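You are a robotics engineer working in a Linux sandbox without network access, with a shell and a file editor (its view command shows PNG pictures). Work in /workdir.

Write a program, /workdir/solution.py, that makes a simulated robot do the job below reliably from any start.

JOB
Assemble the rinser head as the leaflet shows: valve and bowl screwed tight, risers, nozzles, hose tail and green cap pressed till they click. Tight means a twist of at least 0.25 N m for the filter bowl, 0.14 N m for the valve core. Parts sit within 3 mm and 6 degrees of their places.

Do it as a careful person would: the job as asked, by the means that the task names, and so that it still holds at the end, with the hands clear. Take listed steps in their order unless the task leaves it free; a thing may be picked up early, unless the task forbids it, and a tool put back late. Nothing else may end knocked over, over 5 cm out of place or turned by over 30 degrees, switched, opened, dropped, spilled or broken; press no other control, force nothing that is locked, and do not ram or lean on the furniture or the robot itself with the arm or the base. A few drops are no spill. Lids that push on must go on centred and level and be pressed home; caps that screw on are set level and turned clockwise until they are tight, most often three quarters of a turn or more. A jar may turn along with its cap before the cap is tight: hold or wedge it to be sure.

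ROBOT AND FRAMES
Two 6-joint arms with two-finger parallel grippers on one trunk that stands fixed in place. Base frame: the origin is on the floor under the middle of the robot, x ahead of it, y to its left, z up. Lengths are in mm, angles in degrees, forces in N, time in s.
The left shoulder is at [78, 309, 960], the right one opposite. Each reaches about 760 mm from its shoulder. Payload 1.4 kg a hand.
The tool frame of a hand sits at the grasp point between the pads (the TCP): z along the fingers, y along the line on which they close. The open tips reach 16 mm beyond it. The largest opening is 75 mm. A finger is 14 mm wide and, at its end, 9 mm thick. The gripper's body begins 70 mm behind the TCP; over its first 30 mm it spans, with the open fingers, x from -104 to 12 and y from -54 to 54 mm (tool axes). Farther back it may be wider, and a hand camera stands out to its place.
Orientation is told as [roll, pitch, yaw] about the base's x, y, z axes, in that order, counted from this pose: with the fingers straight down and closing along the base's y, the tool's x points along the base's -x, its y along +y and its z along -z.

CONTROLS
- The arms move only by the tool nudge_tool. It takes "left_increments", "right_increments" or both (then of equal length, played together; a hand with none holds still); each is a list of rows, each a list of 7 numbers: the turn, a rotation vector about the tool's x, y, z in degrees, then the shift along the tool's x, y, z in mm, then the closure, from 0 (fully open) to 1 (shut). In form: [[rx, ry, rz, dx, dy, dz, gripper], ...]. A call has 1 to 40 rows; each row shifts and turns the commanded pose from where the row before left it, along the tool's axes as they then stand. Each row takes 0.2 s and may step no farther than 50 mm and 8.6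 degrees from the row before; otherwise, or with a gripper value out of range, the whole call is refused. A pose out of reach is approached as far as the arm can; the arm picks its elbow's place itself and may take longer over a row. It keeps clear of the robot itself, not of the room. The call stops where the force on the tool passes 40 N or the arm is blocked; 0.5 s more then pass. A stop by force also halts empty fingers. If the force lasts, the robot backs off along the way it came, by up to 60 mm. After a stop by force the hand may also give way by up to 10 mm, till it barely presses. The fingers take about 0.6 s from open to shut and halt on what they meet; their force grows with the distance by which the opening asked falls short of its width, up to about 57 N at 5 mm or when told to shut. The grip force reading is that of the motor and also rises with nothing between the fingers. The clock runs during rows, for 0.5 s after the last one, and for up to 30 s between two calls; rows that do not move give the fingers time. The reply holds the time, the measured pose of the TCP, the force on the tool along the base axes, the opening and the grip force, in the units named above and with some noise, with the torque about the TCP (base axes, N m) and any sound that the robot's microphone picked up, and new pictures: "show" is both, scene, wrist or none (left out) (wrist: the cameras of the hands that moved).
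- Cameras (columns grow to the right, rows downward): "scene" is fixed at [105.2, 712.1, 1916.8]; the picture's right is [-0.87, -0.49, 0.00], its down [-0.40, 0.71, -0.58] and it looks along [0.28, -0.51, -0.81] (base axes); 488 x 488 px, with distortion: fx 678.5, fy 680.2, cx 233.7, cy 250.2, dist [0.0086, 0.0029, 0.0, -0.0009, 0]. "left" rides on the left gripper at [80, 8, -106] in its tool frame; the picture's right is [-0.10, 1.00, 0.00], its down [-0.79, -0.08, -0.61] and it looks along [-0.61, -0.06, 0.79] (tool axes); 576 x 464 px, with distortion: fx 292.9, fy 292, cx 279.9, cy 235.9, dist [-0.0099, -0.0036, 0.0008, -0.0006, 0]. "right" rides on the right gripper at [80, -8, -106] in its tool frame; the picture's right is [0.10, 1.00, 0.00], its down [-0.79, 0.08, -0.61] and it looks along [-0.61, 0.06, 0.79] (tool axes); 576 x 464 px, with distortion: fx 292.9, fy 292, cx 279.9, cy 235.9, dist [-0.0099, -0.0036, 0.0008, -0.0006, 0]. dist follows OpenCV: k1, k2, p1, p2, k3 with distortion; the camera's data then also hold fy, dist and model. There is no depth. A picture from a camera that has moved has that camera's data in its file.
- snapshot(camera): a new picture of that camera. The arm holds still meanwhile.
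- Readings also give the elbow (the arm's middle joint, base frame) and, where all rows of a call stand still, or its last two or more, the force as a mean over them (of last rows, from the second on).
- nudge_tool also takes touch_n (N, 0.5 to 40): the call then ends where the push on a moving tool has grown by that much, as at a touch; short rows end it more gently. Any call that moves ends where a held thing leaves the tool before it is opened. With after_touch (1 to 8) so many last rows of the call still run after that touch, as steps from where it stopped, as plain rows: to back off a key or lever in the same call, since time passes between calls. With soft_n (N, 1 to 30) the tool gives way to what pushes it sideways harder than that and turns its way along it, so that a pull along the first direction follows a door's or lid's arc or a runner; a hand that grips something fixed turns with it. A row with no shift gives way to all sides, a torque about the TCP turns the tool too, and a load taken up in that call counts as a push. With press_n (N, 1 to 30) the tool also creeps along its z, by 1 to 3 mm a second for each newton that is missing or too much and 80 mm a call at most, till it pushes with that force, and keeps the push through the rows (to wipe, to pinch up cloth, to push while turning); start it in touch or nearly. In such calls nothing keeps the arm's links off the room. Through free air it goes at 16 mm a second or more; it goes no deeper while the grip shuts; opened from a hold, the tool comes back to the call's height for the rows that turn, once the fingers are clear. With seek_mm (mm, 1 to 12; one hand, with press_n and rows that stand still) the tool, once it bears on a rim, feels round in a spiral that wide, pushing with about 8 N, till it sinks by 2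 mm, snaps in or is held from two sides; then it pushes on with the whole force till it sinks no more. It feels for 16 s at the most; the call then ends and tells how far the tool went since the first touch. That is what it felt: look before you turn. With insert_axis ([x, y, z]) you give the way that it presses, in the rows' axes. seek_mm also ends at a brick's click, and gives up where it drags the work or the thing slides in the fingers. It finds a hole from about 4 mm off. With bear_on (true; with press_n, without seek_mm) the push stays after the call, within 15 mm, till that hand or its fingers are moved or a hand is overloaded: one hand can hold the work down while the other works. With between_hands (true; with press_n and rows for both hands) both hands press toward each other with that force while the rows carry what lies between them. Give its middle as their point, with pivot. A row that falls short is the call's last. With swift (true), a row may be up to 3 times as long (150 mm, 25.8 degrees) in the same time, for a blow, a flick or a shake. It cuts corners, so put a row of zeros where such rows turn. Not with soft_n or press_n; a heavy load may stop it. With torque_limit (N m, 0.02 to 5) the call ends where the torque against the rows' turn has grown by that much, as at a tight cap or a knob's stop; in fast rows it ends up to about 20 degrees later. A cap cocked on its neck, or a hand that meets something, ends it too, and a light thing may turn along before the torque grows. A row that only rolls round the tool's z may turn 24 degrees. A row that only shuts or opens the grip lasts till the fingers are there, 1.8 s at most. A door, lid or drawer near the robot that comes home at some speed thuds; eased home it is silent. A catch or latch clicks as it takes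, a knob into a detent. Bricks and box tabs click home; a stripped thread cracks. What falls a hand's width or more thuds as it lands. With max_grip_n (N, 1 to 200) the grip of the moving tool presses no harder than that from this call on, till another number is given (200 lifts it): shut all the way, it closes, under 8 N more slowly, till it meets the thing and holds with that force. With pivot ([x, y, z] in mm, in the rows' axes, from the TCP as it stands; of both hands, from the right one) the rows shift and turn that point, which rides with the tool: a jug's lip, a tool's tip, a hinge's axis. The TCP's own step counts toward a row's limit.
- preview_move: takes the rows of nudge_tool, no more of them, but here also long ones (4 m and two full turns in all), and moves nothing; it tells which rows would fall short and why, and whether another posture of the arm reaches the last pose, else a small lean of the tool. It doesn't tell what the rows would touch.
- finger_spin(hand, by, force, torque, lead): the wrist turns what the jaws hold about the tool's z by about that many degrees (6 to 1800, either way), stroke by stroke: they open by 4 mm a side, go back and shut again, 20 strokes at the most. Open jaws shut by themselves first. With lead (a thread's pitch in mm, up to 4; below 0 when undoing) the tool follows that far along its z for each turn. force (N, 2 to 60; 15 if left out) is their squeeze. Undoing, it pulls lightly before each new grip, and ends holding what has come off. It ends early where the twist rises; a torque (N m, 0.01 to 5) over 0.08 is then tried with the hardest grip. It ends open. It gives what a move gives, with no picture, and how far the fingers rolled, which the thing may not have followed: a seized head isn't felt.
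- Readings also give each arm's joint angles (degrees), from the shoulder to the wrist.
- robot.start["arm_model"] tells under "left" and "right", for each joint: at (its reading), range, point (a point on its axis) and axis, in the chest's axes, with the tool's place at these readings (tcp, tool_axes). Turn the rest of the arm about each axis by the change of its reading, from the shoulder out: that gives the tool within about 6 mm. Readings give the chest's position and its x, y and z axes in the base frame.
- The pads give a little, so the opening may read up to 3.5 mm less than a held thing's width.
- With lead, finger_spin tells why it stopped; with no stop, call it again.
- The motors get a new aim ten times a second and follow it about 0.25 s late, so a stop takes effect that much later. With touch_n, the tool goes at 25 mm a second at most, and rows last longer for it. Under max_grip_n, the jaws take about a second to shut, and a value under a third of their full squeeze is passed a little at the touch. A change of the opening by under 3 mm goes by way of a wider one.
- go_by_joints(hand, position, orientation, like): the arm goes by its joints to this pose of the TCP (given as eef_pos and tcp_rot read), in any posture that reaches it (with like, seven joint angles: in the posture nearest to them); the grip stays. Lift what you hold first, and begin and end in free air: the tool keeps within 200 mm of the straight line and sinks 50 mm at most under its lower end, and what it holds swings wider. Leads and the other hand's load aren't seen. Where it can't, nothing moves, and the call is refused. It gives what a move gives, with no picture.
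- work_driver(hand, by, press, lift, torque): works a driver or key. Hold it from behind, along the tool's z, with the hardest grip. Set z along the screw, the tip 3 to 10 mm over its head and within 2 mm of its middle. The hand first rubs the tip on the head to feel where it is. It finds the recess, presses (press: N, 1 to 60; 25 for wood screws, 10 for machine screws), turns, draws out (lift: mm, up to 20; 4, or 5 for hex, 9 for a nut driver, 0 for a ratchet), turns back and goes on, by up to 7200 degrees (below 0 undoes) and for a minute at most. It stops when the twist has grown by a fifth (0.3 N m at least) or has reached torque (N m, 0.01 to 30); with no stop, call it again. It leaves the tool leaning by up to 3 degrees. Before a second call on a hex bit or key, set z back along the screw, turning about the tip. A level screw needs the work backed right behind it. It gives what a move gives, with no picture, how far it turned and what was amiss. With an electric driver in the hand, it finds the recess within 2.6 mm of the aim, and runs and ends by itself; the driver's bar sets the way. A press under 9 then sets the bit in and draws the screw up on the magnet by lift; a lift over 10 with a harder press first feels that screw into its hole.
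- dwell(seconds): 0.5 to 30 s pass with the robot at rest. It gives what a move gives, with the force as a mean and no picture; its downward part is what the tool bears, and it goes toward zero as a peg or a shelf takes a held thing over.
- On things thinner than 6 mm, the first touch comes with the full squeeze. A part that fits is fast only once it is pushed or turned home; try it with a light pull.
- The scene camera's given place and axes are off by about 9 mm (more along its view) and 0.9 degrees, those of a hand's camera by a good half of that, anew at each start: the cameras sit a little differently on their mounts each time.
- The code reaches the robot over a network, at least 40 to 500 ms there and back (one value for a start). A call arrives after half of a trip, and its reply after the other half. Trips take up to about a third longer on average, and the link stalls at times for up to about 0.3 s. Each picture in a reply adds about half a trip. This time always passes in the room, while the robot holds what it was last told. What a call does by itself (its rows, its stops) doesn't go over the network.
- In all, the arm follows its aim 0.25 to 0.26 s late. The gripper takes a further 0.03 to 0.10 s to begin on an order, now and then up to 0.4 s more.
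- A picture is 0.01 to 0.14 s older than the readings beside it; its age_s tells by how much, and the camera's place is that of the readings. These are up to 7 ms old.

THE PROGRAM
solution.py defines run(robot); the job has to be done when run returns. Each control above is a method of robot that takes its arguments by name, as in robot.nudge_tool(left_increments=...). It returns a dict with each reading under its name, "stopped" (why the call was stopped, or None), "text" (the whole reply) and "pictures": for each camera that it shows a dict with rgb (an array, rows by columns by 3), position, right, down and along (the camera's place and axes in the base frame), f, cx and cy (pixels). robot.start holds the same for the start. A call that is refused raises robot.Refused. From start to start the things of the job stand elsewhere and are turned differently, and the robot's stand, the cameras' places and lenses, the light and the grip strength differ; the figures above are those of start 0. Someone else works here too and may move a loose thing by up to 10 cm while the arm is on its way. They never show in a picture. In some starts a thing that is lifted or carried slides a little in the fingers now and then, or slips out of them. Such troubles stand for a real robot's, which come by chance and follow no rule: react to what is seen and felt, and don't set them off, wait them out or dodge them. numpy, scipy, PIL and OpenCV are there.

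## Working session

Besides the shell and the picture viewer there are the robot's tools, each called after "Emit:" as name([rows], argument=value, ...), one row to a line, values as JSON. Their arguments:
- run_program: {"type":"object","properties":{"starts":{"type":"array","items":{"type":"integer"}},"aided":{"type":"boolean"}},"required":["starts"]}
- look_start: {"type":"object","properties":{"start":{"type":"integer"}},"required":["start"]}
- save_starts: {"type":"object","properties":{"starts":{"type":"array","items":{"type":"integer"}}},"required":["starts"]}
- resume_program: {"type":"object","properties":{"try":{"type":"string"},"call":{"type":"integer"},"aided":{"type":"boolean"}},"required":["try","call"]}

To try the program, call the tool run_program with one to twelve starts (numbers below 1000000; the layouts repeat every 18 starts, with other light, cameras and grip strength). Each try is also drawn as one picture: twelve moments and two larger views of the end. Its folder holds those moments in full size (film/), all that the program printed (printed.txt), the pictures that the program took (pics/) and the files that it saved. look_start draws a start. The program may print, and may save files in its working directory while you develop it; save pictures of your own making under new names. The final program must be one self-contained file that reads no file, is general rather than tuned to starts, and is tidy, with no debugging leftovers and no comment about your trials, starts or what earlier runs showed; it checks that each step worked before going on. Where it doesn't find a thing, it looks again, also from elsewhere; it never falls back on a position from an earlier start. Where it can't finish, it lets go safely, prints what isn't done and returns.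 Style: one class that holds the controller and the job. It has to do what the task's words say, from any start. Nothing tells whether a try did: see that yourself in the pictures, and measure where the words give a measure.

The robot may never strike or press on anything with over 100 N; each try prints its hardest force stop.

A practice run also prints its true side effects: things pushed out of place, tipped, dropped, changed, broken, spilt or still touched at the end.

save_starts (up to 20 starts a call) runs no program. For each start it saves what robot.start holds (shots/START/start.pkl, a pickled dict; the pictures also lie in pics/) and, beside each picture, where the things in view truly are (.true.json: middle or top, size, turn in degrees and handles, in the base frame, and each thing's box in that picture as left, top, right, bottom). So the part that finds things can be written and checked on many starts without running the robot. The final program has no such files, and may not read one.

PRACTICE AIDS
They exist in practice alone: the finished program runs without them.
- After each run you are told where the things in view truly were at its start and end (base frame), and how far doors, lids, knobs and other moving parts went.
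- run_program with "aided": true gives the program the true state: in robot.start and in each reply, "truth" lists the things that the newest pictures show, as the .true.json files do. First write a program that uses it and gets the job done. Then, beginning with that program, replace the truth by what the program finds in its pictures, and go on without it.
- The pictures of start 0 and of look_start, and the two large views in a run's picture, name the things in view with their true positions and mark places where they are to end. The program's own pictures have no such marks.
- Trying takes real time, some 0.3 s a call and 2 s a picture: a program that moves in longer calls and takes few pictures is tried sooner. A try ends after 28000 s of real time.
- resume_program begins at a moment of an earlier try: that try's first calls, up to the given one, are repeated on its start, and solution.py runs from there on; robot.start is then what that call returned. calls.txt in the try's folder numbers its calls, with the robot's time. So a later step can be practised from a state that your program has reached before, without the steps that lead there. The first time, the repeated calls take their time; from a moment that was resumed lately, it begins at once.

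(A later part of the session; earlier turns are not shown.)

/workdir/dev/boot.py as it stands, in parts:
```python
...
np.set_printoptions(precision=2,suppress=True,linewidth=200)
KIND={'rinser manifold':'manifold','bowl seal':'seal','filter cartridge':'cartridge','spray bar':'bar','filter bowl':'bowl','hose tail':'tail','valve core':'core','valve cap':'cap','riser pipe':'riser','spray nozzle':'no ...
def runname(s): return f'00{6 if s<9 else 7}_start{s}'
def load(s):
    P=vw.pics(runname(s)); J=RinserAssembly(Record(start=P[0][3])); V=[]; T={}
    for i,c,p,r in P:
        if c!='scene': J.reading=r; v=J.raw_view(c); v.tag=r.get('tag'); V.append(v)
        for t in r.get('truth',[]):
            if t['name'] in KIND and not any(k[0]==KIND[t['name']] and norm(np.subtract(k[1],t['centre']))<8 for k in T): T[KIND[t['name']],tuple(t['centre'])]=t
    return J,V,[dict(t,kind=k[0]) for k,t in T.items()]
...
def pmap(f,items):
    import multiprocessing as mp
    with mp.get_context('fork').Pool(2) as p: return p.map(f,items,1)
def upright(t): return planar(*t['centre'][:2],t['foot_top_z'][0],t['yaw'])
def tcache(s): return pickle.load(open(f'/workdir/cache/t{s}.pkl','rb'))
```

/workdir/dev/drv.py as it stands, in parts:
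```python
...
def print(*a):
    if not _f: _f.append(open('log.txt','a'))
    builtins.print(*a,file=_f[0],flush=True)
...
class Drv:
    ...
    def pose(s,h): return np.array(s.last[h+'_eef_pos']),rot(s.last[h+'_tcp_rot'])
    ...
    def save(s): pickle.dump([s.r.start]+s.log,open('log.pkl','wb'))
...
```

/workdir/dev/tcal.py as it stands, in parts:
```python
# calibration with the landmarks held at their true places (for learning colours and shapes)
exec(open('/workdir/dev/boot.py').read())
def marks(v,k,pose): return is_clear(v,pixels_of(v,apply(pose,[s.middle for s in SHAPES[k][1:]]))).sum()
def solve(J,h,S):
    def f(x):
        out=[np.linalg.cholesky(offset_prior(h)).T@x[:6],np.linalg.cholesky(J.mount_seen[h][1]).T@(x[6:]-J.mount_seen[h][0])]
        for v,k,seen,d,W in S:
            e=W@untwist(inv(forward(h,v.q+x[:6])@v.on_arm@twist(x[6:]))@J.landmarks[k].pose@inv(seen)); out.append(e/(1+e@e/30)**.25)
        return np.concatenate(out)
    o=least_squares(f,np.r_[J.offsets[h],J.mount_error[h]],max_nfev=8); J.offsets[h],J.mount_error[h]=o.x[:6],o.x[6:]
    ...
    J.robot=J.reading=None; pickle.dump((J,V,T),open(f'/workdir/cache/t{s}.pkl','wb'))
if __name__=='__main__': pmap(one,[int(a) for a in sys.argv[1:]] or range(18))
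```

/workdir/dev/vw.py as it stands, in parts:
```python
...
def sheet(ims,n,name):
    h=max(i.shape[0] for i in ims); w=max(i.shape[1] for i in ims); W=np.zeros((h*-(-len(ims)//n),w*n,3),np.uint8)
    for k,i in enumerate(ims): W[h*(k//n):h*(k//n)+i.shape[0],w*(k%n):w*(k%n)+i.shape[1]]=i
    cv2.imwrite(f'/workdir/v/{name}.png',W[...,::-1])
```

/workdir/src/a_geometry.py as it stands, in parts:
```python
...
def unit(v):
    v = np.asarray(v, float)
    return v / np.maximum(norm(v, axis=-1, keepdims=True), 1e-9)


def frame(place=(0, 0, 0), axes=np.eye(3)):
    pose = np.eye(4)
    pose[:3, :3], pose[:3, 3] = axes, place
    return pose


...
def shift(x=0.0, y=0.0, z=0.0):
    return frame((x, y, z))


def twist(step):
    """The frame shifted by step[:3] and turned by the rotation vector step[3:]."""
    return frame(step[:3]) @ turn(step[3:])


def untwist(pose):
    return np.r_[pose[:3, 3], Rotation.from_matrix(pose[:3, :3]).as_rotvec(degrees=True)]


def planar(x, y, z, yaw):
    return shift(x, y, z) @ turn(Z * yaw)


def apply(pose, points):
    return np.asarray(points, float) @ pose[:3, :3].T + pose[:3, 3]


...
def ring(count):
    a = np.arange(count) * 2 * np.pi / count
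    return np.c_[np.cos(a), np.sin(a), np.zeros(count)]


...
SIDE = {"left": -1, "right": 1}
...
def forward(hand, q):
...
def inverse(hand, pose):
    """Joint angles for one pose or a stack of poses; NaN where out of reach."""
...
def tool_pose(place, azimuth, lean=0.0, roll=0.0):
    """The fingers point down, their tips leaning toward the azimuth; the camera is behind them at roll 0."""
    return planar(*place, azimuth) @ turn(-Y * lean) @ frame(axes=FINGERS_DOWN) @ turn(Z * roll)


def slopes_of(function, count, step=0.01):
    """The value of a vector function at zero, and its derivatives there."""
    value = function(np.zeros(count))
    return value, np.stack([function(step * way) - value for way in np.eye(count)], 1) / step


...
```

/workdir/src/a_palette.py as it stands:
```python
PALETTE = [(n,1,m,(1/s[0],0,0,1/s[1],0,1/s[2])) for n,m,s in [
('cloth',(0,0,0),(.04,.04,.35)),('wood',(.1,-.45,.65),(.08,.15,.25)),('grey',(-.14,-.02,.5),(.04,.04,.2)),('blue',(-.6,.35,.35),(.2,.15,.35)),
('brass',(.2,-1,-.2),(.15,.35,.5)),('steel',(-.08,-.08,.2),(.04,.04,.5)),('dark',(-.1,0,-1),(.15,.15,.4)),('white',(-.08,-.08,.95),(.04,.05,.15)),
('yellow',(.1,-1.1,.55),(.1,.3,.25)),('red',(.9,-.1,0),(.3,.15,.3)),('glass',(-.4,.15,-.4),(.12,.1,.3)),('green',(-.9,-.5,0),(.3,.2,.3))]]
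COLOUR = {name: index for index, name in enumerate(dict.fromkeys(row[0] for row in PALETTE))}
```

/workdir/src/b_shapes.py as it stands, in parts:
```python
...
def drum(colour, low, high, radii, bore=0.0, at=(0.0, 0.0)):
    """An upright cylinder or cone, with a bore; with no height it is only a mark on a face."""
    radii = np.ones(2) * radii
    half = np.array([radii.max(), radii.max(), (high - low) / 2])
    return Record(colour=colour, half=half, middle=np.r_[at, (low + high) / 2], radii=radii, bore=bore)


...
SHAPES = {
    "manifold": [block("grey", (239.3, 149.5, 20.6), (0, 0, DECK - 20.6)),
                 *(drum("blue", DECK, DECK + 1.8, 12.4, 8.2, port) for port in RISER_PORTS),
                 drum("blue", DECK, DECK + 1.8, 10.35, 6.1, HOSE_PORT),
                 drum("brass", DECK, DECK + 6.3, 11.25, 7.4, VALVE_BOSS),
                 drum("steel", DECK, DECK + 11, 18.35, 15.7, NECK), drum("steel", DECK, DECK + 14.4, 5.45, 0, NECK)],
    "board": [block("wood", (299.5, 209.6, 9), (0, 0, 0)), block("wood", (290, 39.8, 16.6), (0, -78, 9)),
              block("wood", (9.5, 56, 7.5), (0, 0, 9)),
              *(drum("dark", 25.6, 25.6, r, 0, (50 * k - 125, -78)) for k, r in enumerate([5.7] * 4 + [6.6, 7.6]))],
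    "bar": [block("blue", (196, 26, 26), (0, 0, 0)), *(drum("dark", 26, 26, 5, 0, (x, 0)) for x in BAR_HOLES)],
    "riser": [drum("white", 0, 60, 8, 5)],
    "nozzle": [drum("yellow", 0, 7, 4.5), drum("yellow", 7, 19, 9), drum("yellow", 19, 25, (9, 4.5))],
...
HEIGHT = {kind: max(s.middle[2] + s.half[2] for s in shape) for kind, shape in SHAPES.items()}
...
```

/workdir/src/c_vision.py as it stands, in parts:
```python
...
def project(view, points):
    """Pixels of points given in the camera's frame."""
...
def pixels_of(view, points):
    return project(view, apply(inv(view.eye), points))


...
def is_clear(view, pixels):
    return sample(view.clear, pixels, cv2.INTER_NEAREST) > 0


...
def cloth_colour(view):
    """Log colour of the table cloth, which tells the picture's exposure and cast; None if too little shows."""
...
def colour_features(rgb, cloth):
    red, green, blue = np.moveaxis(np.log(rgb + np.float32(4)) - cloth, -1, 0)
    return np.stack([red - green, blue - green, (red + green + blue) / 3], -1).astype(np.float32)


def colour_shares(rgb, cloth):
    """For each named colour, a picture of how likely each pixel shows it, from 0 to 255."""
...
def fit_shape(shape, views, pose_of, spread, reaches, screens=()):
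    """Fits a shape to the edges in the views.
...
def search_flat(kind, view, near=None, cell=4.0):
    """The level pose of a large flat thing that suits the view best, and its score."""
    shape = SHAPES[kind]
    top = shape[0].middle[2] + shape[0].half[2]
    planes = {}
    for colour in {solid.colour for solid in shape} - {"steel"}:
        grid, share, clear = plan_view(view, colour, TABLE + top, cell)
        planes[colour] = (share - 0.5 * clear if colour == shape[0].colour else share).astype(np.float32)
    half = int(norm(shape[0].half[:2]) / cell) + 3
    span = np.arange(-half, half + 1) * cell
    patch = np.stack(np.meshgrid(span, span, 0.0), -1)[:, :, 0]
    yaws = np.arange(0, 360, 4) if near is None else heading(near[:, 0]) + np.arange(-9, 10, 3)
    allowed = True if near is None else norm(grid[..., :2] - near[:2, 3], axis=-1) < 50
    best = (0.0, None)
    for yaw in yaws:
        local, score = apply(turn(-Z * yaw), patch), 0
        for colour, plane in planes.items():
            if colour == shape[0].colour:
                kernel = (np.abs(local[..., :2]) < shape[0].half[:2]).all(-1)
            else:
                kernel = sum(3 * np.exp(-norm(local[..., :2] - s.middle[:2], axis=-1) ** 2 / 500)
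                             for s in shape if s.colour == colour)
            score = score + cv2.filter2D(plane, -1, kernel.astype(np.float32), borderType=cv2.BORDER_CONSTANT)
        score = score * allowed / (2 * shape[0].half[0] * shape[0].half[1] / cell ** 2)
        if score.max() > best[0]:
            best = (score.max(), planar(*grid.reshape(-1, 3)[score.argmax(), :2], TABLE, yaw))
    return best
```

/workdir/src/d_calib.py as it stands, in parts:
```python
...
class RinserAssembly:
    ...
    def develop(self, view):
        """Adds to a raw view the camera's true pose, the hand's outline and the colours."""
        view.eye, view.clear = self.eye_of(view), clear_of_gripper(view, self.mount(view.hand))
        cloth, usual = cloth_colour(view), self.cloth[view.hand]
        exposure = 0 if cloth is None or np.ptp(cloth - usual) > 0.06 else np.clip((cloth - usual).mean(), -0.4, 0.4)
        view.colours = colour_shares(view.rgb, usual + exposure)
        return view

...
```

View /workdir/v/a.png

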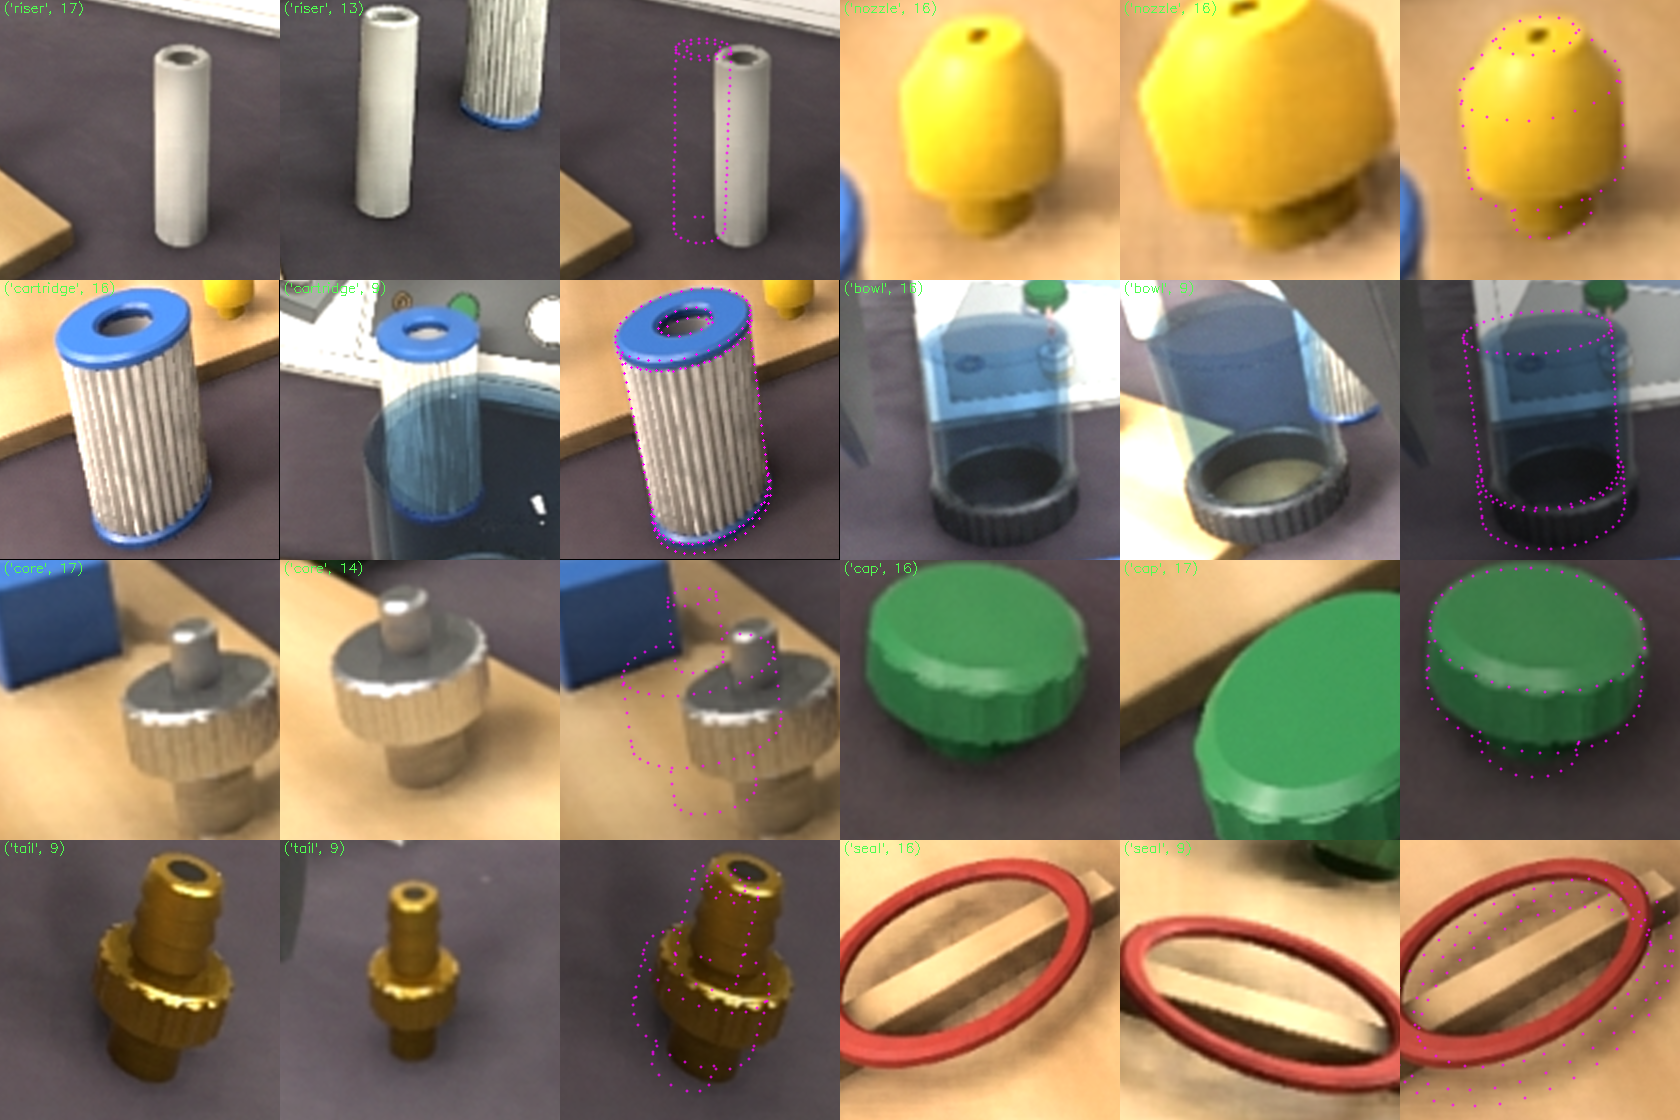

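```bash
cd /workdir/src; python3 - <<'E'
s=open('b_shapes.py').read()
a=s.index('    "riser": ['); b=s.index('}\nHEIGHT')
s=s[:a]+'''    "riser": [drum("white", 0, 60, 8, 4.5)],
    "nozzle": [drum("yellow", 0, 7, 4.8), drum("yellow", 7, 18, 9), drum("yellow", 18, 25, (9, 5))],
    "seal": [drum("red", 0, 4, 24, 20)],
    "cartridge": [drum("blue", 0, 3, 15, 6.5), drum("white", 3, 57, 14.5), drum("blue", 57, 60, 15, 6.5)],
    "bowl": [drum("dark", 0, 12, 24.5, 19), drum("glass", 12, 64, 23)],
    "core": [drum("steel", 0, 16, 7), drum("steel", 16, 29, 12.5), drum("steel", 29, 40, 3.7)],
    "cap": [drum("green", 0, 9, 8), drum("green", 9, 19, 17), drum("green", 19, 21, (17, 14.5))],
    "tail": [drum("brass", 0, 14, 5.5), drum("brass", 14, 24, 10), drum("brass", 24, 46, 5.3, 2.7)],
'''+s[b:]
open('b_shapes.py','w').write(s)
E
cd ../dev; cat > learn.py <<'E'
exec(open('/workdir/dev/boot.py').read())
NAMES='cloth wood grey blue brass steel dark white yellow red glass green'.split()
def paint(v,things):
    L=np.full(v.rgb.shape[:2],255,np.uint8)
    def poly(P,c):
        q=apply(inv(v.eye),P)
        if q[:,2].min()<20: return
        cv2.fillConvexPoly(L,cv2.convexHull(np.round(project(v,q)*8).astype(np.int32)),c,cv2.LINE_8,3)
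    for x in range(350,690,20):
        for y in range(-440,500,20):
            if y>-260 or x<600: poly([[x+a,y+b,740] for a in(0,20) for b in(0,20)],0)
    e=v.eye[:3,3]
    for k,P in sorted(things,key=lambda a:(a[0] not in LANDMARKS,-norm(a[1][:3,3]-e))):
        if k=='skip': poly(apply(P,np.array(list(itertools.product((-45,45),(-45,45),(-20,30))))),255); continue
        for s in SHAPES[k]:
            c=NAMES.index(s.colour)
            if s.radii is None: poly(apply(P,s.middle+s.half*np.array(list(itertools.product((-1,1),repeat=3)))),c)
            else:
                if k=='seal':
                    cv2.fillPoly(L,[np.round(pixels_of(v,apply(P,ring(40)*25.5+Z*2))).astype(np.int32)],255)
                    cv2.polylines(L,[np.round(pixels_of(v,apply(P,ring(40)*22+Z*3))*8).astype(np.int32)],True,c,4,cv2.LINE_8,3); continue
                if k=='manifold' and s.colour=='steel': c=255
                poly(apply(P,np.vstack([s.middle+ring(24)*r+Z*s.half[2]*g for r,g in zip(s.radii,(-1,1))])),c)
                if s.bore and k!='bowl': poly(apply(P,s.middle+ring(24)*s.bore+Z*s.half[2]),255)
    L[v.clear==0]=255
    return L
def one(s):
    J,V,T=tcache(s); rng=np.random.default_rng(s); out=[]
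    things=[(t['kind'],upright(t)) if t['tilt']<2 else ('skip',frame(t['centre'])) for t in T]
    for v in V:
        if not any(o is v for o,*_ in J.sightings): continue
        J2=v.eye; cloth,usual=cloth_colour(v),J.cloth[v.hand]
        ex=0 if cloth is None or np.ptp(cloth-usual)>.06 else np.clip((cloth-usual).mean(),-.4,.4)
        F=colour_features(v.rgb,usual+ex)
        v.colours=colour_shares(v.rgb,usual+ex); th=[]
        for k,P in things:
            if k not in LANDMARKS+('skip',): P=fit_shape(SHAPES[k],[v],lambda x:shift(*x)@P,[2,2,1],(5,3,2)).pose
            th.append((k,P))
        L=paint(v,th); v.colours=None
        for c in range(len(NAMES)):
            m=cv2.erode((L==c).astype(np.uint8),np.ones((3,3) if c>2 else (7,7),np.uint8))>0; f=F[m]
            if len(f): out.append(np.c_[f[rng.permutation(len(f))[:150]],np.full(min(150,len(f)),c),np.full(min(150,len(f)),s)])
    return np.vstack(out)
if __name__=='__main__':
    D=np.vstack(pmap(one,range(18))); np.save('/workdir/cache/colours.npy',D); print(np.bincount(D[:,3].astype(int)))
    ims=[]; cols=[(120,90,120),(220,170,100),(150,160,170),(40,100,255),(160,110,0),(255,0,255),(0,255,255),(255,255,255),(255,255,0),(255,0,0),(0,120,140),(0,220,0)]
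    D=D[np.random.permutation(len(D))]
    for a,b,ra,rb in((0,1,(-1.6,1.4),(-2.4,1.2)),(1,2,(-2.4,1.2),(-2,1.6)),(0,1,(-.5,.2),(-.4,.3))):
        im=np.zeros((560,560,3),np.uint8); u=np.clip((D[:,a]-ra[0])/(ra[1]-ra[0])*560,0,559).astype(int); w=np.clip(560-(D[:,b]-rb[0])/(rb[1]-rb[0])*560,0,559).astype(int)
        im[w,u]=np.array(cols)[D[:,3].astype(int)]; ims.append(im)
    vw.sheet(ims,3,'a')
E
export OMP_NUM_THREADS=1 OPENBLAS_NUM_THREADS=1; time python3 learn.py
```

```text
[57150 51321 36043 48798 34996 26845 48009 44956 47346 36420 25486 33812]
real	0m44.482s
user	1m23.738s
sys	0m3.386s
```

View /workdir/v/a.png

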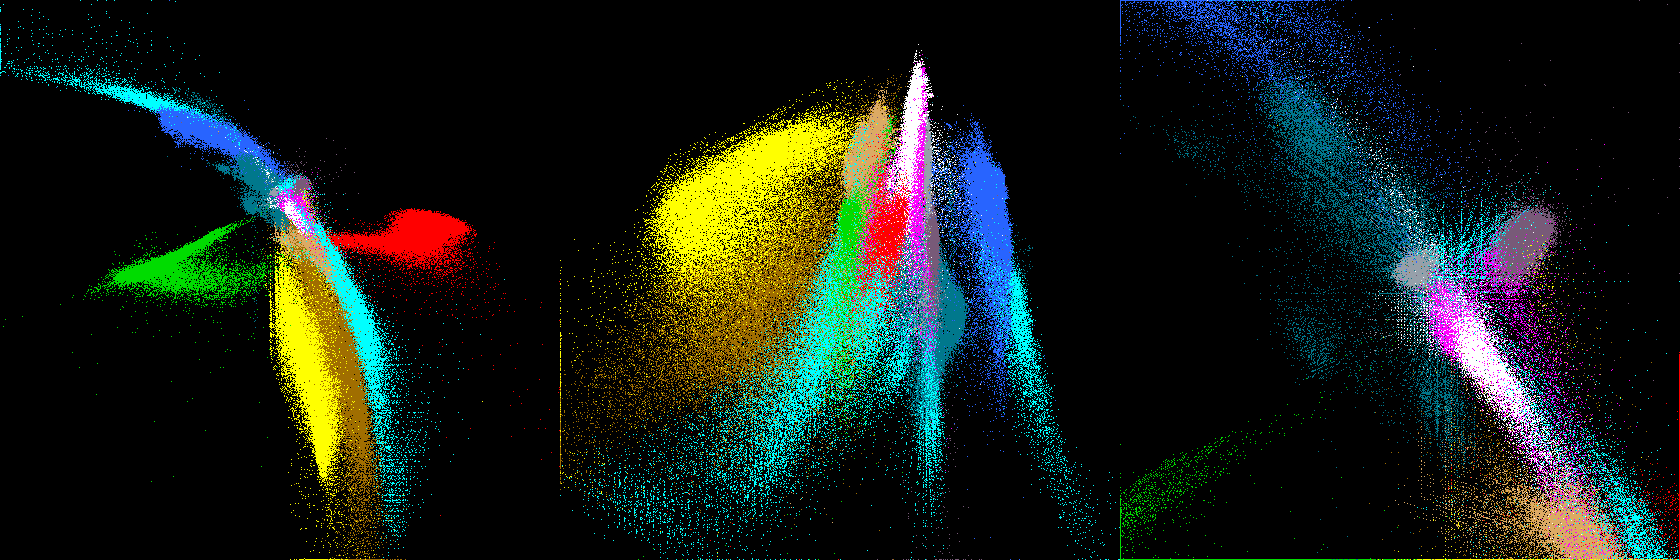

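```bash
cd /workdir/src; python3 - <<'E'
s=open('b_shapes.py').read()
s=s.replace('drum("dark", 25.6','drum("brown", 25.6').replace('drum("dark", 26, 26, 5','drum("navy", 26, 26, 5').replace('drum("dark", 0, 12','drum("black", 0, 12')
open('b_shapes.py','w').write(s)
E
cd ../dev; cat > em.py <<'E'
import numpy as np
D=np.load('/workdir/cache/colours.npy'); NAMES='cloth wood grey blue brass steel black white yellow red glass green brown navy'.split()
F=D[:,:3]; c=D[:,3].astype(int)
if c.max()<12: c=np.where(c==6,np.where(F[:,1]<-.35,12,np.where(F[:,1]>.35,13,6)),c)
K=dict(cloth=(2,8),wood=(2,4),grey=(2,2),blue=(2,1),brass=(2,1),steel=(2,1),black=(1,1),white=(2,1),yellow=(1,1),red=(1,1),glass=(2,1),green=(1,1),brown=(1,.5),navy=(1,.5))
rows=[];rng=np.random.default_rng(0)
for i,n in enumerate(NAMES):
    x=F[c==i]; x=x[rng.permutation(len(x))[:20000]]; k,prior=K[n]; best=None
    for ax in range(3):
        o=np.argsort(x[:,ax]); r=np.zeros((len(x),k)); r[o,np.arange(len(x))*k//len(x)]=1; u=np.ones_like(r)
        for it in range(60):
            P=[]
            for j in range(k):
                w=r[:,j]*u[:,j]; m=w@x/w.sum(); C=((x-m).T*w)@(x-m)/r[:,j].sum()+np.diag([.01,.01,.06])**2; U=np.linalg.cholesky(np.linalg.inv(C)).T; P.append((r[:,j].mean(),m,U))
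            d=np.stack([(((x-m)@U.T)**2).sum(1) for _,m,U in P],1); l=np.array([p*np.linalg.det(U) for p,m,U in P])/(1+d/9)**6
            r=l/l.sum(1,keepdims=True); u=12/(9+d)
        ll=np.log(l.sum(1)).mean()
        if best is None or ll>best[0]: best=(ll,P)
    for p,m,U in best[1]: rows.append((n,p*prior,m,U[np.triu_indices(3)]))
out='''# Colours as bell curves over (log red/green, log blue/green, log brightness), each relative to the table cloth:
# name, weight, middle, and the upper triangle of the matrix that scales the curve to unit width.
PALETTE = [
'''
for n,p,m,U in rows: out+=f'    ("{n}", {p:.2f}, ({", ".join(f"{a:.3f}" for a in m)}), ({", ".join(f"{a:.1f}" for a in U)})),\n'
out+=''']
COLOUR = {name: index for index, name in enumerate(dict.fromkeys(row[0] for row in PALETTE))}

'''
open('/workdir/src/a_palette.py','w').write(out.replace('-0.0,','0.0,').replace('-0.000','0.000')); print(out)
E
python3 em.py; cat >> boot.py <<'E'
PAINT=dict(cloth=(60,45,60),wood=(150,120,80),grey=(110,120,130),blue=(40,100,255),brass=(255,120,0),steel=(255,0,255),black=(0,0,0),white=(255,255,255),yellow=(255,255,0),red=(255,0,0),glass=(0,200,200),green=(0,220,0),brown=(70,30,0),navy=(0,0,120))
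def painted(v): return np.clip(np.tensordot(v.colours/255,np.array([PAINT[n] for n in COLOUR],float),(0,0))*(.4+.6*v.clear[...,None]),0,255).astype(np.uint8)[::-1,::-1]
E
cat > /tmp/t.py <<'E'
exec(open('/workdir/dev/boot.py').read())
ims=[]
for s,ks in ((10,(3,5,13)),(7,(3,5,12)),(17,(3,4,11))):
    J,V,T=tcache(s); S=[v for v in V if v.tag=='survey']
    for k in ks: t=time.time(); J.develop(S[k]); ims.append(painted(S[k])[110:])
print(time.time()-t); vw.sheet(ims,3,'a')
E
python3 /tmp/t.py
```

```text
# Colours as bell curves over (log red/green, log blue/green, log brightness), each relative to the table cloth:
# name, weight, middle, and the upper triangle of the matrix that scales the curve to unit width.
PALETTE = [
    ("cloth", 0.22, (-0.027, -0.153, 0.152), (17.0, 12.1, 1.5, 5.5, 0.7, 1.3)),
    ("cloth", 7.78, (0.002, 0.000, 0.001), (63.9, -16.9, 1.2, 57.1, 0.7, 8.1)),
    ("wood", 0.33, (0.140, -0.468, -0.031), (43.1, 15.3, 1.3, 10.3, -1.9, 2.8)),
    ("wood", 3.67, (0.089, -0.414, 0.629), (41.6, 20.0, 1.8, 19.9, -3.2, 7.1)),
    ("grey", 0.21, (-0.113, -0.049, -0.163), (42.7, 16.3, -0.5, 29.4, -0.0, 4.2)),
    ("grey", 1.79, (-0.129, -0.038, 0.551), (75.4, -1.9, 0.4, 77.9, -0.2, 8.9)),
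    ("blue", 0.82, (-0.583, 0.396, 0.307), (19.0, 34.7, 3.0, 23.5, 2.6, 6.4)),
    ("blue", 0.18, (-0.379, 0.285, -0.016), (15.5, 17.4, 0.8, 8.9, 1.6, 2.4)),
    ("brass", 0.35, (0.262, -1.404, -0.506), (17.7, 3.2, -1.9, 3.2, -2.3, 3.4)),
    ("brass", 0.65, (0.155, -0.874, -0.224), (23.7, 4.7, 1.9, 3.8, -1.5, 2.1)),
    ("steel", 0.59, (-0.085, -0.102, 0.377), (57.2, 18.3, -0.2, 40.0, -1.4, 3.8)),
    ("steel", 0.41, (0.035, -0.228, 0.035), (46.2, 17.5, 2.6, 8.2, 2.5, 2.8)),
    ("black", 1.00, (-0.023, -0.106, -0.689), (23.3, 13.3, 0.2, 9.1, 1.6, 2.7)),
    ("white", 0.11, (-0.026, -0.164, 0.208), (34.4, 17.4, 1.2, 8.1, -0.4, 3.7)),
    ("white", 0.89, (-0.062, -0.128, 0.750), (59.3, 29.1, 1.0, 35.2, -2.3, 4.5)),
    ("yellow", 1.00, (0.075, -1.235, 0.336), (23.4, 1.7, 3.6, 3.7, -2.1, 3.3)),
    ("red", 1.00, (0.659, -0.282, 0.119), (10.7, -13.2, 5.9, 14.8, -2.0, 5.8)),
    ("glass", 0.35, (-0.140, -0.095, -0.201), (17.5, 5.0, 1.4, 10.4, -0.0, 4.1)),
    ("glass", 0.65, (-0.211, 0.073, -0.575), (29.0, 17.3, 1.5, 15.2, -4.1, 4.5)),
    ("green", 1.00, (-0.803, -0.534, 0.122), (9.4, -14.8, 2.0, 18.3, -2.4, 4.5)),
    ("brown", 0.50, (0.252, -0.699, -0.499), (32.5, 7.5, 2.2, 5.5, -2.1, 2.0)),
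    ("navy", 0.50, (-0.816, 0.552, -0.504), (10.6, 28.2, 1.6, 17.4, 3.6, 2.9)),
]
COLOUR = {name: index for index, name in enumerate(dict.fromkeys(row[0] for row in PALETTE))}


0.07776427268981934
```

View /workdir/v/a.png

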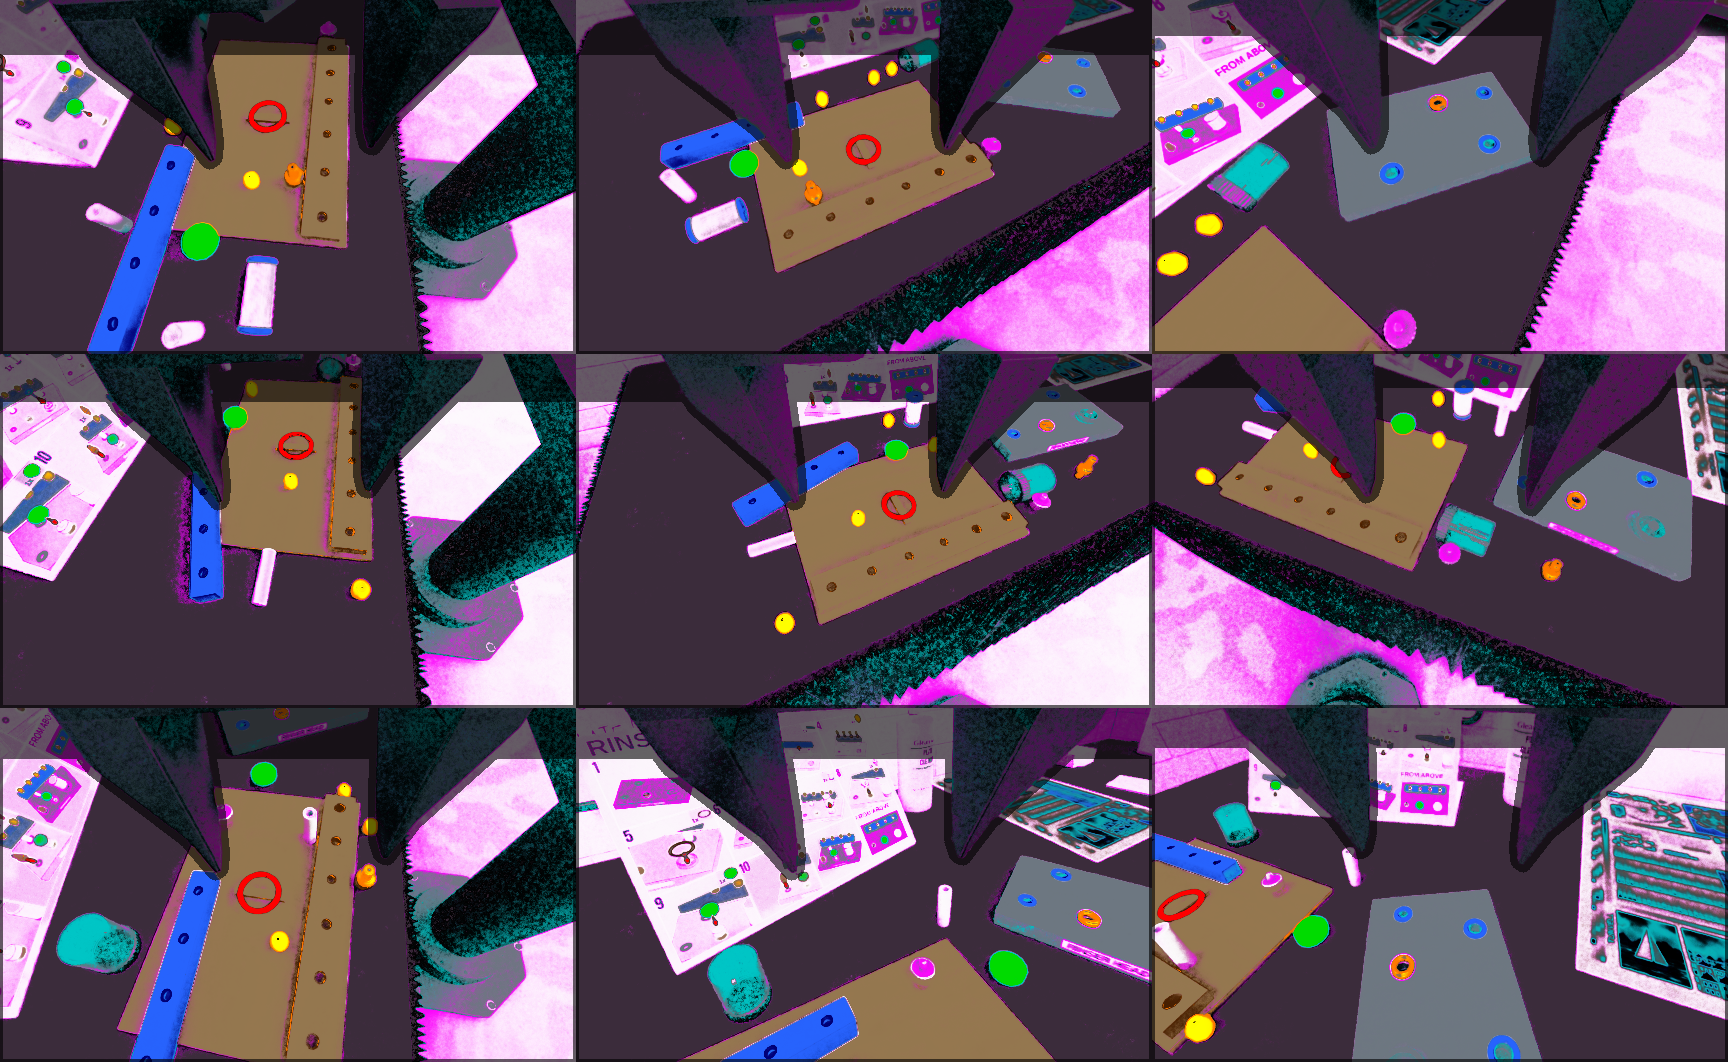

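```bash
cd /workdir/src; sed -i 's/drum("steel", DECK, DECK + 11, 18.35, 15.7, NECK), drum("steel", DECK/drum("grey", DECK, DECK + 11, 18.35, 15.7, NECK), drum("grey", DECK/' b_shapes.py; python3 - <<'E'
s=open('c_vision.py').read()
s=s.replace(''' for solid in shape} - {"steel"}:''',''' for solid in shape}:''')
open('c_vision.py','w').write(s)
E
cd ../dev; export OMP_NUM_THREADS=1 OPENBLAS_NUM_THREADS=1; python3 tcal.py > /tmp/tcal.txt; cat > /tmp/t.py <<'E'
exec(open('/workdir/dev/boot.py').read())
def one(s):
    J,V,T=tcache(s); out=[]
    for v in V:
        anch=v.eye; J.develop(v); raw=v.eye; v.eye=anch
        for t in T:
            k=t['kind']
            if t['tilt']>1 or k in LANDMARKS: continue
            P=upright(t); c=apply(P,[0,0,HEIGHT[k]/2]); d=norm(v.eye[:3,3]-c); u=pixels_of(v,c)
            if d<300 and is_clear(v,u+25*ring(8)[:,:2]).all():
                f=fit_shape(SHAPES[k],[v],lambda x:shift(*x)@P,[6,6,1.5],(16,8,4,2,1.5))
                e=(project(v,apply(inv(raw),c))-pixels_of(v,c+f.x))/293*d
                out.append((s,k,v,f.pose,f.matched/max(f.sought,1),e,d))
        v.colours=None
    return out
O=sum(pmap(one,range(18)),[]); pickle.dump([o for o in O if o[0]>=9 and o[6]<250],open('/workdir/cache/parts.pkl','wb'))
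for k in SHAPES:
    q=[o[4] for o in O if o[1]==k]
    if q: print(k,len(q),np.percentile(q,[5,25,50,90]))
for s in range(18):
    for h in HANDS:
        e=np.array([o[5] for o in O if o[0]==s and o[2].hand==h and o[4]>.4])
        if len(e): print(s,h[0],len(e),np.percentile(norm(e,axis=1),[50,90]).round(1),end=' | ')
E
python3 /tmp/t.py
```

```text
bar 76 [0.38 0.68 0.74 0.87]
riser 175 [0.34 0.72 0.81 0.91]
nozzle 313 [0.41 0.62 0.68 0.78]
seal 119 [0.44 0.61 0.7  0.8 ]
cartridge 77 [0.64 0.71 0.74 0.79]
bowl 64 [0.42 0.49 0.57 0.65]
core 96 [0.23 0.5  0.56 0.73]
cap 100 [0.32 0.63 0.7  0.78]
tail 83 [0.25 0.52 0.6  0.71]
0 l 24 [3.2 6.6] | 0 r 22 [4.  5.2] | 1 l 33 [ 6.2 10.8] | 1 r 6 [6.7 8. ] | 2 l 33 [ 5.9 11.6] | 2 r 5 [4.2 5.9] | 3 l 17 [3.5 6.7] | 3 r 21 [4.9 9.4] | 4 l 22 [3.  4.4] | 4 r 22 [2.5 4. ] | 5 l 24 [3.4 6.7] | 5 r 5 [5.  9.3] | 6 l 24 [2.9 4.7] | 6 r 23 [4.8 6.7] | 7 l 4 [3.1 4.2] | 7 r 28 [4.2 6.4] | 8 l 8 [ 9.5 15.7] | 8 r 27 [2.3 3.8] | 9 l 66 [2.7 5.4] | 9 r 5 [3.7 6.1] | 10 l 47 [4.4 9.9] | 10 r 10 [6.3 8.2] | 11 l 43 [5.3 8.8] | 11 r 24 [2.7 4.3] | 12 l 72 [2.6 5.1] | 12 r 13 [5.8 8.8] | 13 l 66 [3.2 5.5] | 13 r 22 [ 7.9 11.7] | 14 l 50 [2.4 3.5] | 14 r 29 [2.5 5.9] | 15 l 83 [4.1 7.7] | 15 r 4 [6.6 6.9] | 16 l 37 [4.1 6. ] | 16 r 43 [3.  7.2] | 17 l 68 [2.7 4.9] | 17 r 7 [4.8 7.6] | multiprocessing.pool.RemoteTraceback: 
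"""
Traceback (most recent call last):
  File "/workdir/dev/tcal.py", line 23, in one
    v.eye=J.eye_of(v); sc,g=search_flat(k,v,J.landmarks[k].pose); fit=J.sight(k,v,g,(16,8,4,3,2,1.5))
                                                                      ~~~~~~~^^^^^^^^^^^^^^^^^^^^^^^^
  File "/tmp/rinser_2490.py", line 586, in sight
    fit = fit_shape(SHAPES[kind], [view], lambda x: view.eye @ twist(x) @ inv(view.eye) @ guess,
  File "/tmp/rinser_2490.py", line 414, in fit_shape
    pose, found = pose_of(x), []
                  ~~~~~~~^^^
  File "/tmp/rinser_2490.py", line 586, in <lambda>
    fit = fit_shape(SHAPES[kind], [view], lambda x: view.eye @ twist(x) @ inv(view.eye) @ guess,
                                                    ~~~~~~~~~~~~~~~~~~~~~~~~~~~~~~~~~~~~^~~~~~~
ValueError: matmul: Input operand 1 does not have enough dimensions (has 0, gufunc core with signature (n?,k),(k,m?)->(n?,m?) requires 1)
"""

The above exception was the direct cause of the following exception:

Traceback (most recent call last):
  File "/workdir/dev/tcal.py", line 40, in <module>
    if __name__=='__main__': pmap(one,[int(a) for a in sys.argv[1:]] or range(18))
                             ~~~~^^^^^^^^^^^^^^^^^^^^^^^^^^^^^^^^^^^^^^^^^^^^^^^^^
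  File "<string>", line 30, in pmap
ValueError: matmul: Input operand 1 does not have enough dimensions (has 0, gufunc core with signature (n?,k),(k,m?)->(n?,m?) requires 1)
```

```bash
cd /workdir/dev; sed -i 's/fit=J.sight(k,v,g,(16,8,4,3,2,1.5))/fit=g is not None and J.sight(k,v,g,(16,8,4,3,2,1.5))/' tcal.py; export OMP_NUM_THREADS=1 OPENBLAS_NUM_THREADS=1; cat > /tmp/t.py <<'E'
exec(open('/workdir/dev/boot.py').read())
def one(s):
    J,V,T=tcache(s); out={h:[] for h in HANDS}
    for v in V:
        anch=v.eye; J.develop(v); raw=v.eye; v.eye=anch; pts=[]
        for t in T:
            k=t['kind']
            if t['tilt']>1 or k in LANDMARKS+('bar','bowl'): continue
            P=upright(t); c=apply(P,[0,0,HEIGHT[k]/2]); d=norm(v.eye[:3,3]-c); u=pixels_of(v,c)
            if d<380 and is_clear(v,u+20*ring(8)[:,:2]).all():
                f=fit_shape(SHAPES[k],[v],lambda x:shift(*x)@P,[8,8,1.5],(24,16,8,4,2,1.5))
                if f.matched>.5*f.sought>5: pts.append((c,unit(apply(inv(v.eye),c+f.x))))
        v.colours=None
        ms=[(J.landmarks[k].pose@inv(seen),d) for o,k,seen,d in J.sightings if o is v and np.trace(d[3:,3:])<.25]
        if pts or ms: out[v.hand].append(Record(q=v.q,on_arm=v.on_arm@twist(J.mount_seen[v.hand][0]),pts=pts,ms=ms))
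    return [(s,h,out[h],J.mount_seen[h][1]) for h in HANDS]
pickle.dump(sum(pmap(one,range(18)),[]),open('/workdir/cache/obs.pkl','wb'))
E
python3 /tmp/t.py; cat > /tmp/t2.py <<'E'
exec(open('/workdir/dev/boot.py').read())
D=pickle.load(open('/workdir/cache/obs.pkl','rb')); L=[]
def eye(h,o,x):
    T=forward(h,o.q+x[:6]); A=planar(*T[:3,3],SIDE[h]*o.q[0]); W=frame(T[:3,3])
    return W@twist(x[18:24])@inv(W)@A@twist(x[24:30])@inv(A)@T@twist(x[12:18])@o.on_arm@twist(x[6:12])
for s,h,O,Hm in D:
    rows=[]
    for o in O:
        e0=eye(h,o,np.zeros(30)); sl=slopes_of(lambda x:untwist(inv(e0)@eye(h,o,x)),30)[1]
        def m(t):
            E=e0@twist(t); r=[untwist(inv(E)@c) for c,d in o.ms]
            for c,ray in o.pts: p=apply(inv(E),c); r.append((p/p[2]-ray/ray[2])[:2]*p[2])
            return np.concatenate(r)
        e,G=slopes_of(m,6); t=-np.linalg.solve(G.T@G+np.diag([.01]*3+[.1]*3),G.T@e); e,G=slopes_of(lambda u:m(t+u),6); e=e-G@t
        from scipy.linalg import block_diag
        C=block_diag(*[d+np.diag([.1]*3+[.002]*3) for c,d in o.ms],*[np.eye(2)*.8**2]*len(o.pts))
        rows.append((e,G@sl,C,o.q,len(o.ms)))
    L.append((s,h,rows,Hm))
pickle.dump(L,open('/workdir/cache/lin.pkl','wb'))
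E
python3 /tmp/t2.py; cat > /tmp/t3.py <<'E'
import numpy as np,pickle
from numpy.linalg import inv
np.set_printoptions(precision=2,suppress=True,linewidth=200)
L=pickle.load(open('/workdir/cache/lin.pkl','rb'))
def run(sig,tr=.13,ret=False,extra=None,es=()):
    tot=0;X=[];R=[]; sig=np.r_[sig,es]+1e-4
    for s,h,rows,Hm in L:
        P=np.diag(sig**-2); P[6:12,6:12]=inv(inv(Hm)+np.diag([.1]*3+[.005]*3)); w=np.ones(len(rows))
        As=[np.c_[A,extra(A,q)] if extra else A for e,A,C,q,_ in rows]
        Ws=[inv(C+A[:,:6]@np.diag(np.ones(6)*tr**2)@A[:,:6].T) for e,A,C,q,_ in rows]; n=np.array([len(r[0]) for r in rows])
        for it in range(6):
            H=P+sum(A.T@W@A*u for A,W,u in zip(As,Ws,w)); x=-np.linalg.solve(H,sum(A.T@W@r[0]*u for A,W,u,r in zip(As,Ws,w,rows)))
            c=np.array([(r[0]+A@x)@W@(r[0]+A@x) for A,W,r in zip(As,Ws,rows)]); w=(6+n)/(6+c)
        tot+=((6+n)*np.log(1+c/6)).sum()+x@P@x+np.linalg.slogdet(H)[1]-np.linalg.slogdet(P)[1]-sum(np.linalg.slogdet(W)[1] for W in Ws)
        X.append(x); R+=[np.linalg.norm((r[0]+A@x)[6*r[4]:].reshape(-1,2),axis=1) for A,r in zip(As,rows)]
    return np.array(X) if ret else (round(tot),np.percentile(np.concatenate(R),[50,90]))
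z=[0]*6; t=[4]*3+[2.3]*3; j=[1,2,2.7,2.8,1.5,2]
if __name__=='__main__':
  for name,sig in dict(joints=j+z+z+z+z,tool=z+z+t+z+z,world=z+z+z+t+z,plane=z+z+z+z+t,jt=j+z+t+z+z,jw=j+z+z+t+z,jp=j+z+z+z+t,all=j+z+t+t+t).items(): print(name,run(sig))
  X=run(j+z+t+t+t,ret=True); print(X.mean(0).reshape(-1,6),X.std(0).reshape(-1,6))
E
python3 /tmp/t3.py
```

```text
joints (8876, array([2.53, 5.76]))
tool (15444, array([ 4.57, 12.04]))
world (10806, array([2.88, 7.09]))
plane (9761, array([2.49, 6.21]))
jt (9201, array([2.42, 5.5 ]))
jw (6923, array([1.52, 3.13]))
jp (8117, array([1.97, 4.55]))
all (7558, array([1.46, 3.01]))
[[-0.07  0.48 -0.31  0.16  0.21 -0.01]
 [-0.    0.01 -0.01 -0.    0.   -0.  ]
 [-0.4   0.03 -1.89  0.04 -0.12 -0.14]
 [ 0.12  0.62 -0.43 -0.02 -0.85 -0.02]
 [-1.4  -0.29 -0.43  0.08  0.44 -0.02]] [[0.52 0.51 0.55 1.87 1.49 1.06]
 [0.03 0.01 0.01 0.   0.01 0.  ]
 [0.9  0.97 1.42 0.2  0.22 1.22]
 [6.52 2.75 1.04 0.51 0.48 0.3 ]
 [1.76 2.01 1.04 0.68 0.78 0.3 ]]
```

```bash
cd /workdir/dev; cat > /tmp/t4.py <<'E'
exec(open('/tmp/t3.py').read().split("if __name__")[0])
exec(open('/workdir/src/a_geometry.py').read())
sig=np.array([.7,.5,.5,2,2,2]+z+z+[8,8,3,0,0,0]+z,float); print(run(sig))
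for i in list(range(6))+list(range(12,30)):
    best=min(((run(np.where(np.arange(30)==i,v,sig))[0],v) for v in ([sig[i]*f for f in(0,.4,.7,1,1.4)] if sig[i] else (0,.3,1)))); sig[i]=best[1]
print(sig.reshape(-1,6),run(sig),[run(sig,t)[0] for t in(.03,.06,.09,.13)])
Xs=run(sig,.08,ret=True); print(Xs.mean(0).reshape(-1,6),Xs.std(0).reshape(-1,6)); print(np.corrcoef(Xs[:,[0,1,2,3,4,5,18,19,20]].T))
E=[]
for (s,h,*_),x in zip(L,Xs):
    st=pickle.load(open(f'/workdir/shots/{s}/start.pkl','rb')); q=np.delete(np.array(st[h+'_joint angles']),2)
    E.append(np.r_[forward(h,q+x[:6])[:3,3]+x[18:21]-forward(h,q)[:3,3]])
print('start posture',np.mean(E,0),np.std(E,0))
for p in([300,300,1000],[400,300,900],[450,300,850],[400,300,800],[400,200,850]):
    E=[]
    for (s,h,*_),x in zip(L,Xs): q=inverse(h,tool_pose(np.array(p)*[1,-SIDE[h],1],0)); E.append(forward(h,q+x[:6])[:3,3]+x[18:21]-forward(h,q)[:3,3])
    print(p,np.mean(E,0),np.std(E,0))
print(np.corrcoef(Xs[::2,18:21].T,Xs[1::2,18:21].T)[:3,3:])
def grav(q):
    a,b,c=np.radians(np.cumsum(q[1:4])); t4=np.sin(c)*1; t3=t4+np.sin(b)*2.2-np.cos(b)*.5; t2=t3+np.sin(a)*3.2; return np.array([t2-3.5,t3-2.2,t4])
f=lambda A,q:A[:,1:4]*grav(q); print(run(sig,.08),run(sig,.08,extra=f,es=[.2]*3),run(sig,.08,True,extra=f,es=[.2]*3)[:,30:].mean(0))
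q0=np.array([0,30,70,75,90,0]); f=lambda A,q:A[:,:6]*(q-q0)/57.3; print(run(sig,.08,extra=f,es=[.3]*6),run(sig,.08,True,extra=f,es=[.3]*6)[:,30:].mean(0))
E
python3 /tmp/t4.py
```

```text
(7006, array([1.93, 3.77]))
[[0.49 0.35 0.2  2.   1.4  2.  ]
 [0.   0.   0.   0.   0.   0.  ]
 [0.3  0.3  1.   0.   0.   0.  ]
 [8.   3.2  1.2  0.   1.   0.  ]
 [0.   0.   0.   0.   0.3  0.  ]] (6335, array([1.56, 3.16])) [8146, 6886, 6407, 6335]
[[-0.06  0.31 -0.03  0.39  0.18 -0.01]
 [ 0.19  0.    0.01 -0.1  -0.05  0.  ]
 [-0.09  0.05 -0.95  0.   -0.   -0.  ]
 [ 1.18  0.61 -0.04 -0.   -0.79 -0.  ]
 [-0.    0.   -0.   -0.    0.1  -0.  ]] [[0.43 0.22 0.12 1.98 1.48 2.1 ]
 [0.43 0.33 0.19 0.18 0.17 0.02]
 [0.2  0.16 0.36 0.   0.   0.  ]
 [8.32 2.78 0.71 0.   0.46 0.  ]
 [0.   0.   0.   0.   0.2  0.  ]]
[[ 1.   -0.06 -0.01  0.13  0.93 -0.14  0.17 -0.07 -0.2 ]
 [-0.06  1.   -0.25  0.72  0.01  0.    0.69  0.03  0.18]
 [-0.01 -0.25  1.    0.31  0.03  0.43  0.36 -0.07 -0.35]
 [ 0.13  0.72  0.31  1.    0.2   0.17  0.99 -0.03 -0.34]
 [ 0.93  0.01  0.03  0.2   1.   -0.05  0.23 -0.11 -0.19]
 [-0.14  0.    0.43  0.17 -0.05  1.    0.15 -0.35 -0.15]
 [ 0.17  0.69  0.36  0.99  0.23  0.15  1.   -0.01 -0.36]
 [-0.07  0.03 -0.07 -0.03 -0.11 -0.35 -0.01  1.   -0.12]
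 [-0.2   0.18 -0.35 -0.34 -0.19 -0.15 -0.36 -0.12  1.  ]]
start posture [ 0.09 -0.42 -0.77] [1.83 5.07 0.97]
[300, 300, 1000] [-0.06 -0.1  -0.59] [0.98 1.53 0.85]
[400, 300, 900] [-0.57 -0.1  -1.13] [1.06 1.31 0.66]
[450, 300, 850] [-0.84 -0.1  -1.4 ] [1.13 1.36 0.64]
[400, 300, 800] [-1.08 -0.1  -1.14] [1.25 1.31 0.68]
[400, 200, 850] [-0.53 -0.7  -1.26] [1.05 2.82 0.61]
[[-0.09  0.04  0.3 ]
 [ 0.26  0.29 -0.64]
 [-0.24 -0.03 -0.23]]
(6508, array([1.45, 2.98])) (6382, array([1.37, 2.73])) [0.07 0.12 0.23]
(6352, array([1.29, 2.7 ])) [-0.12  0.08 -0.2  -0.33 -0.1  -0.08]
```

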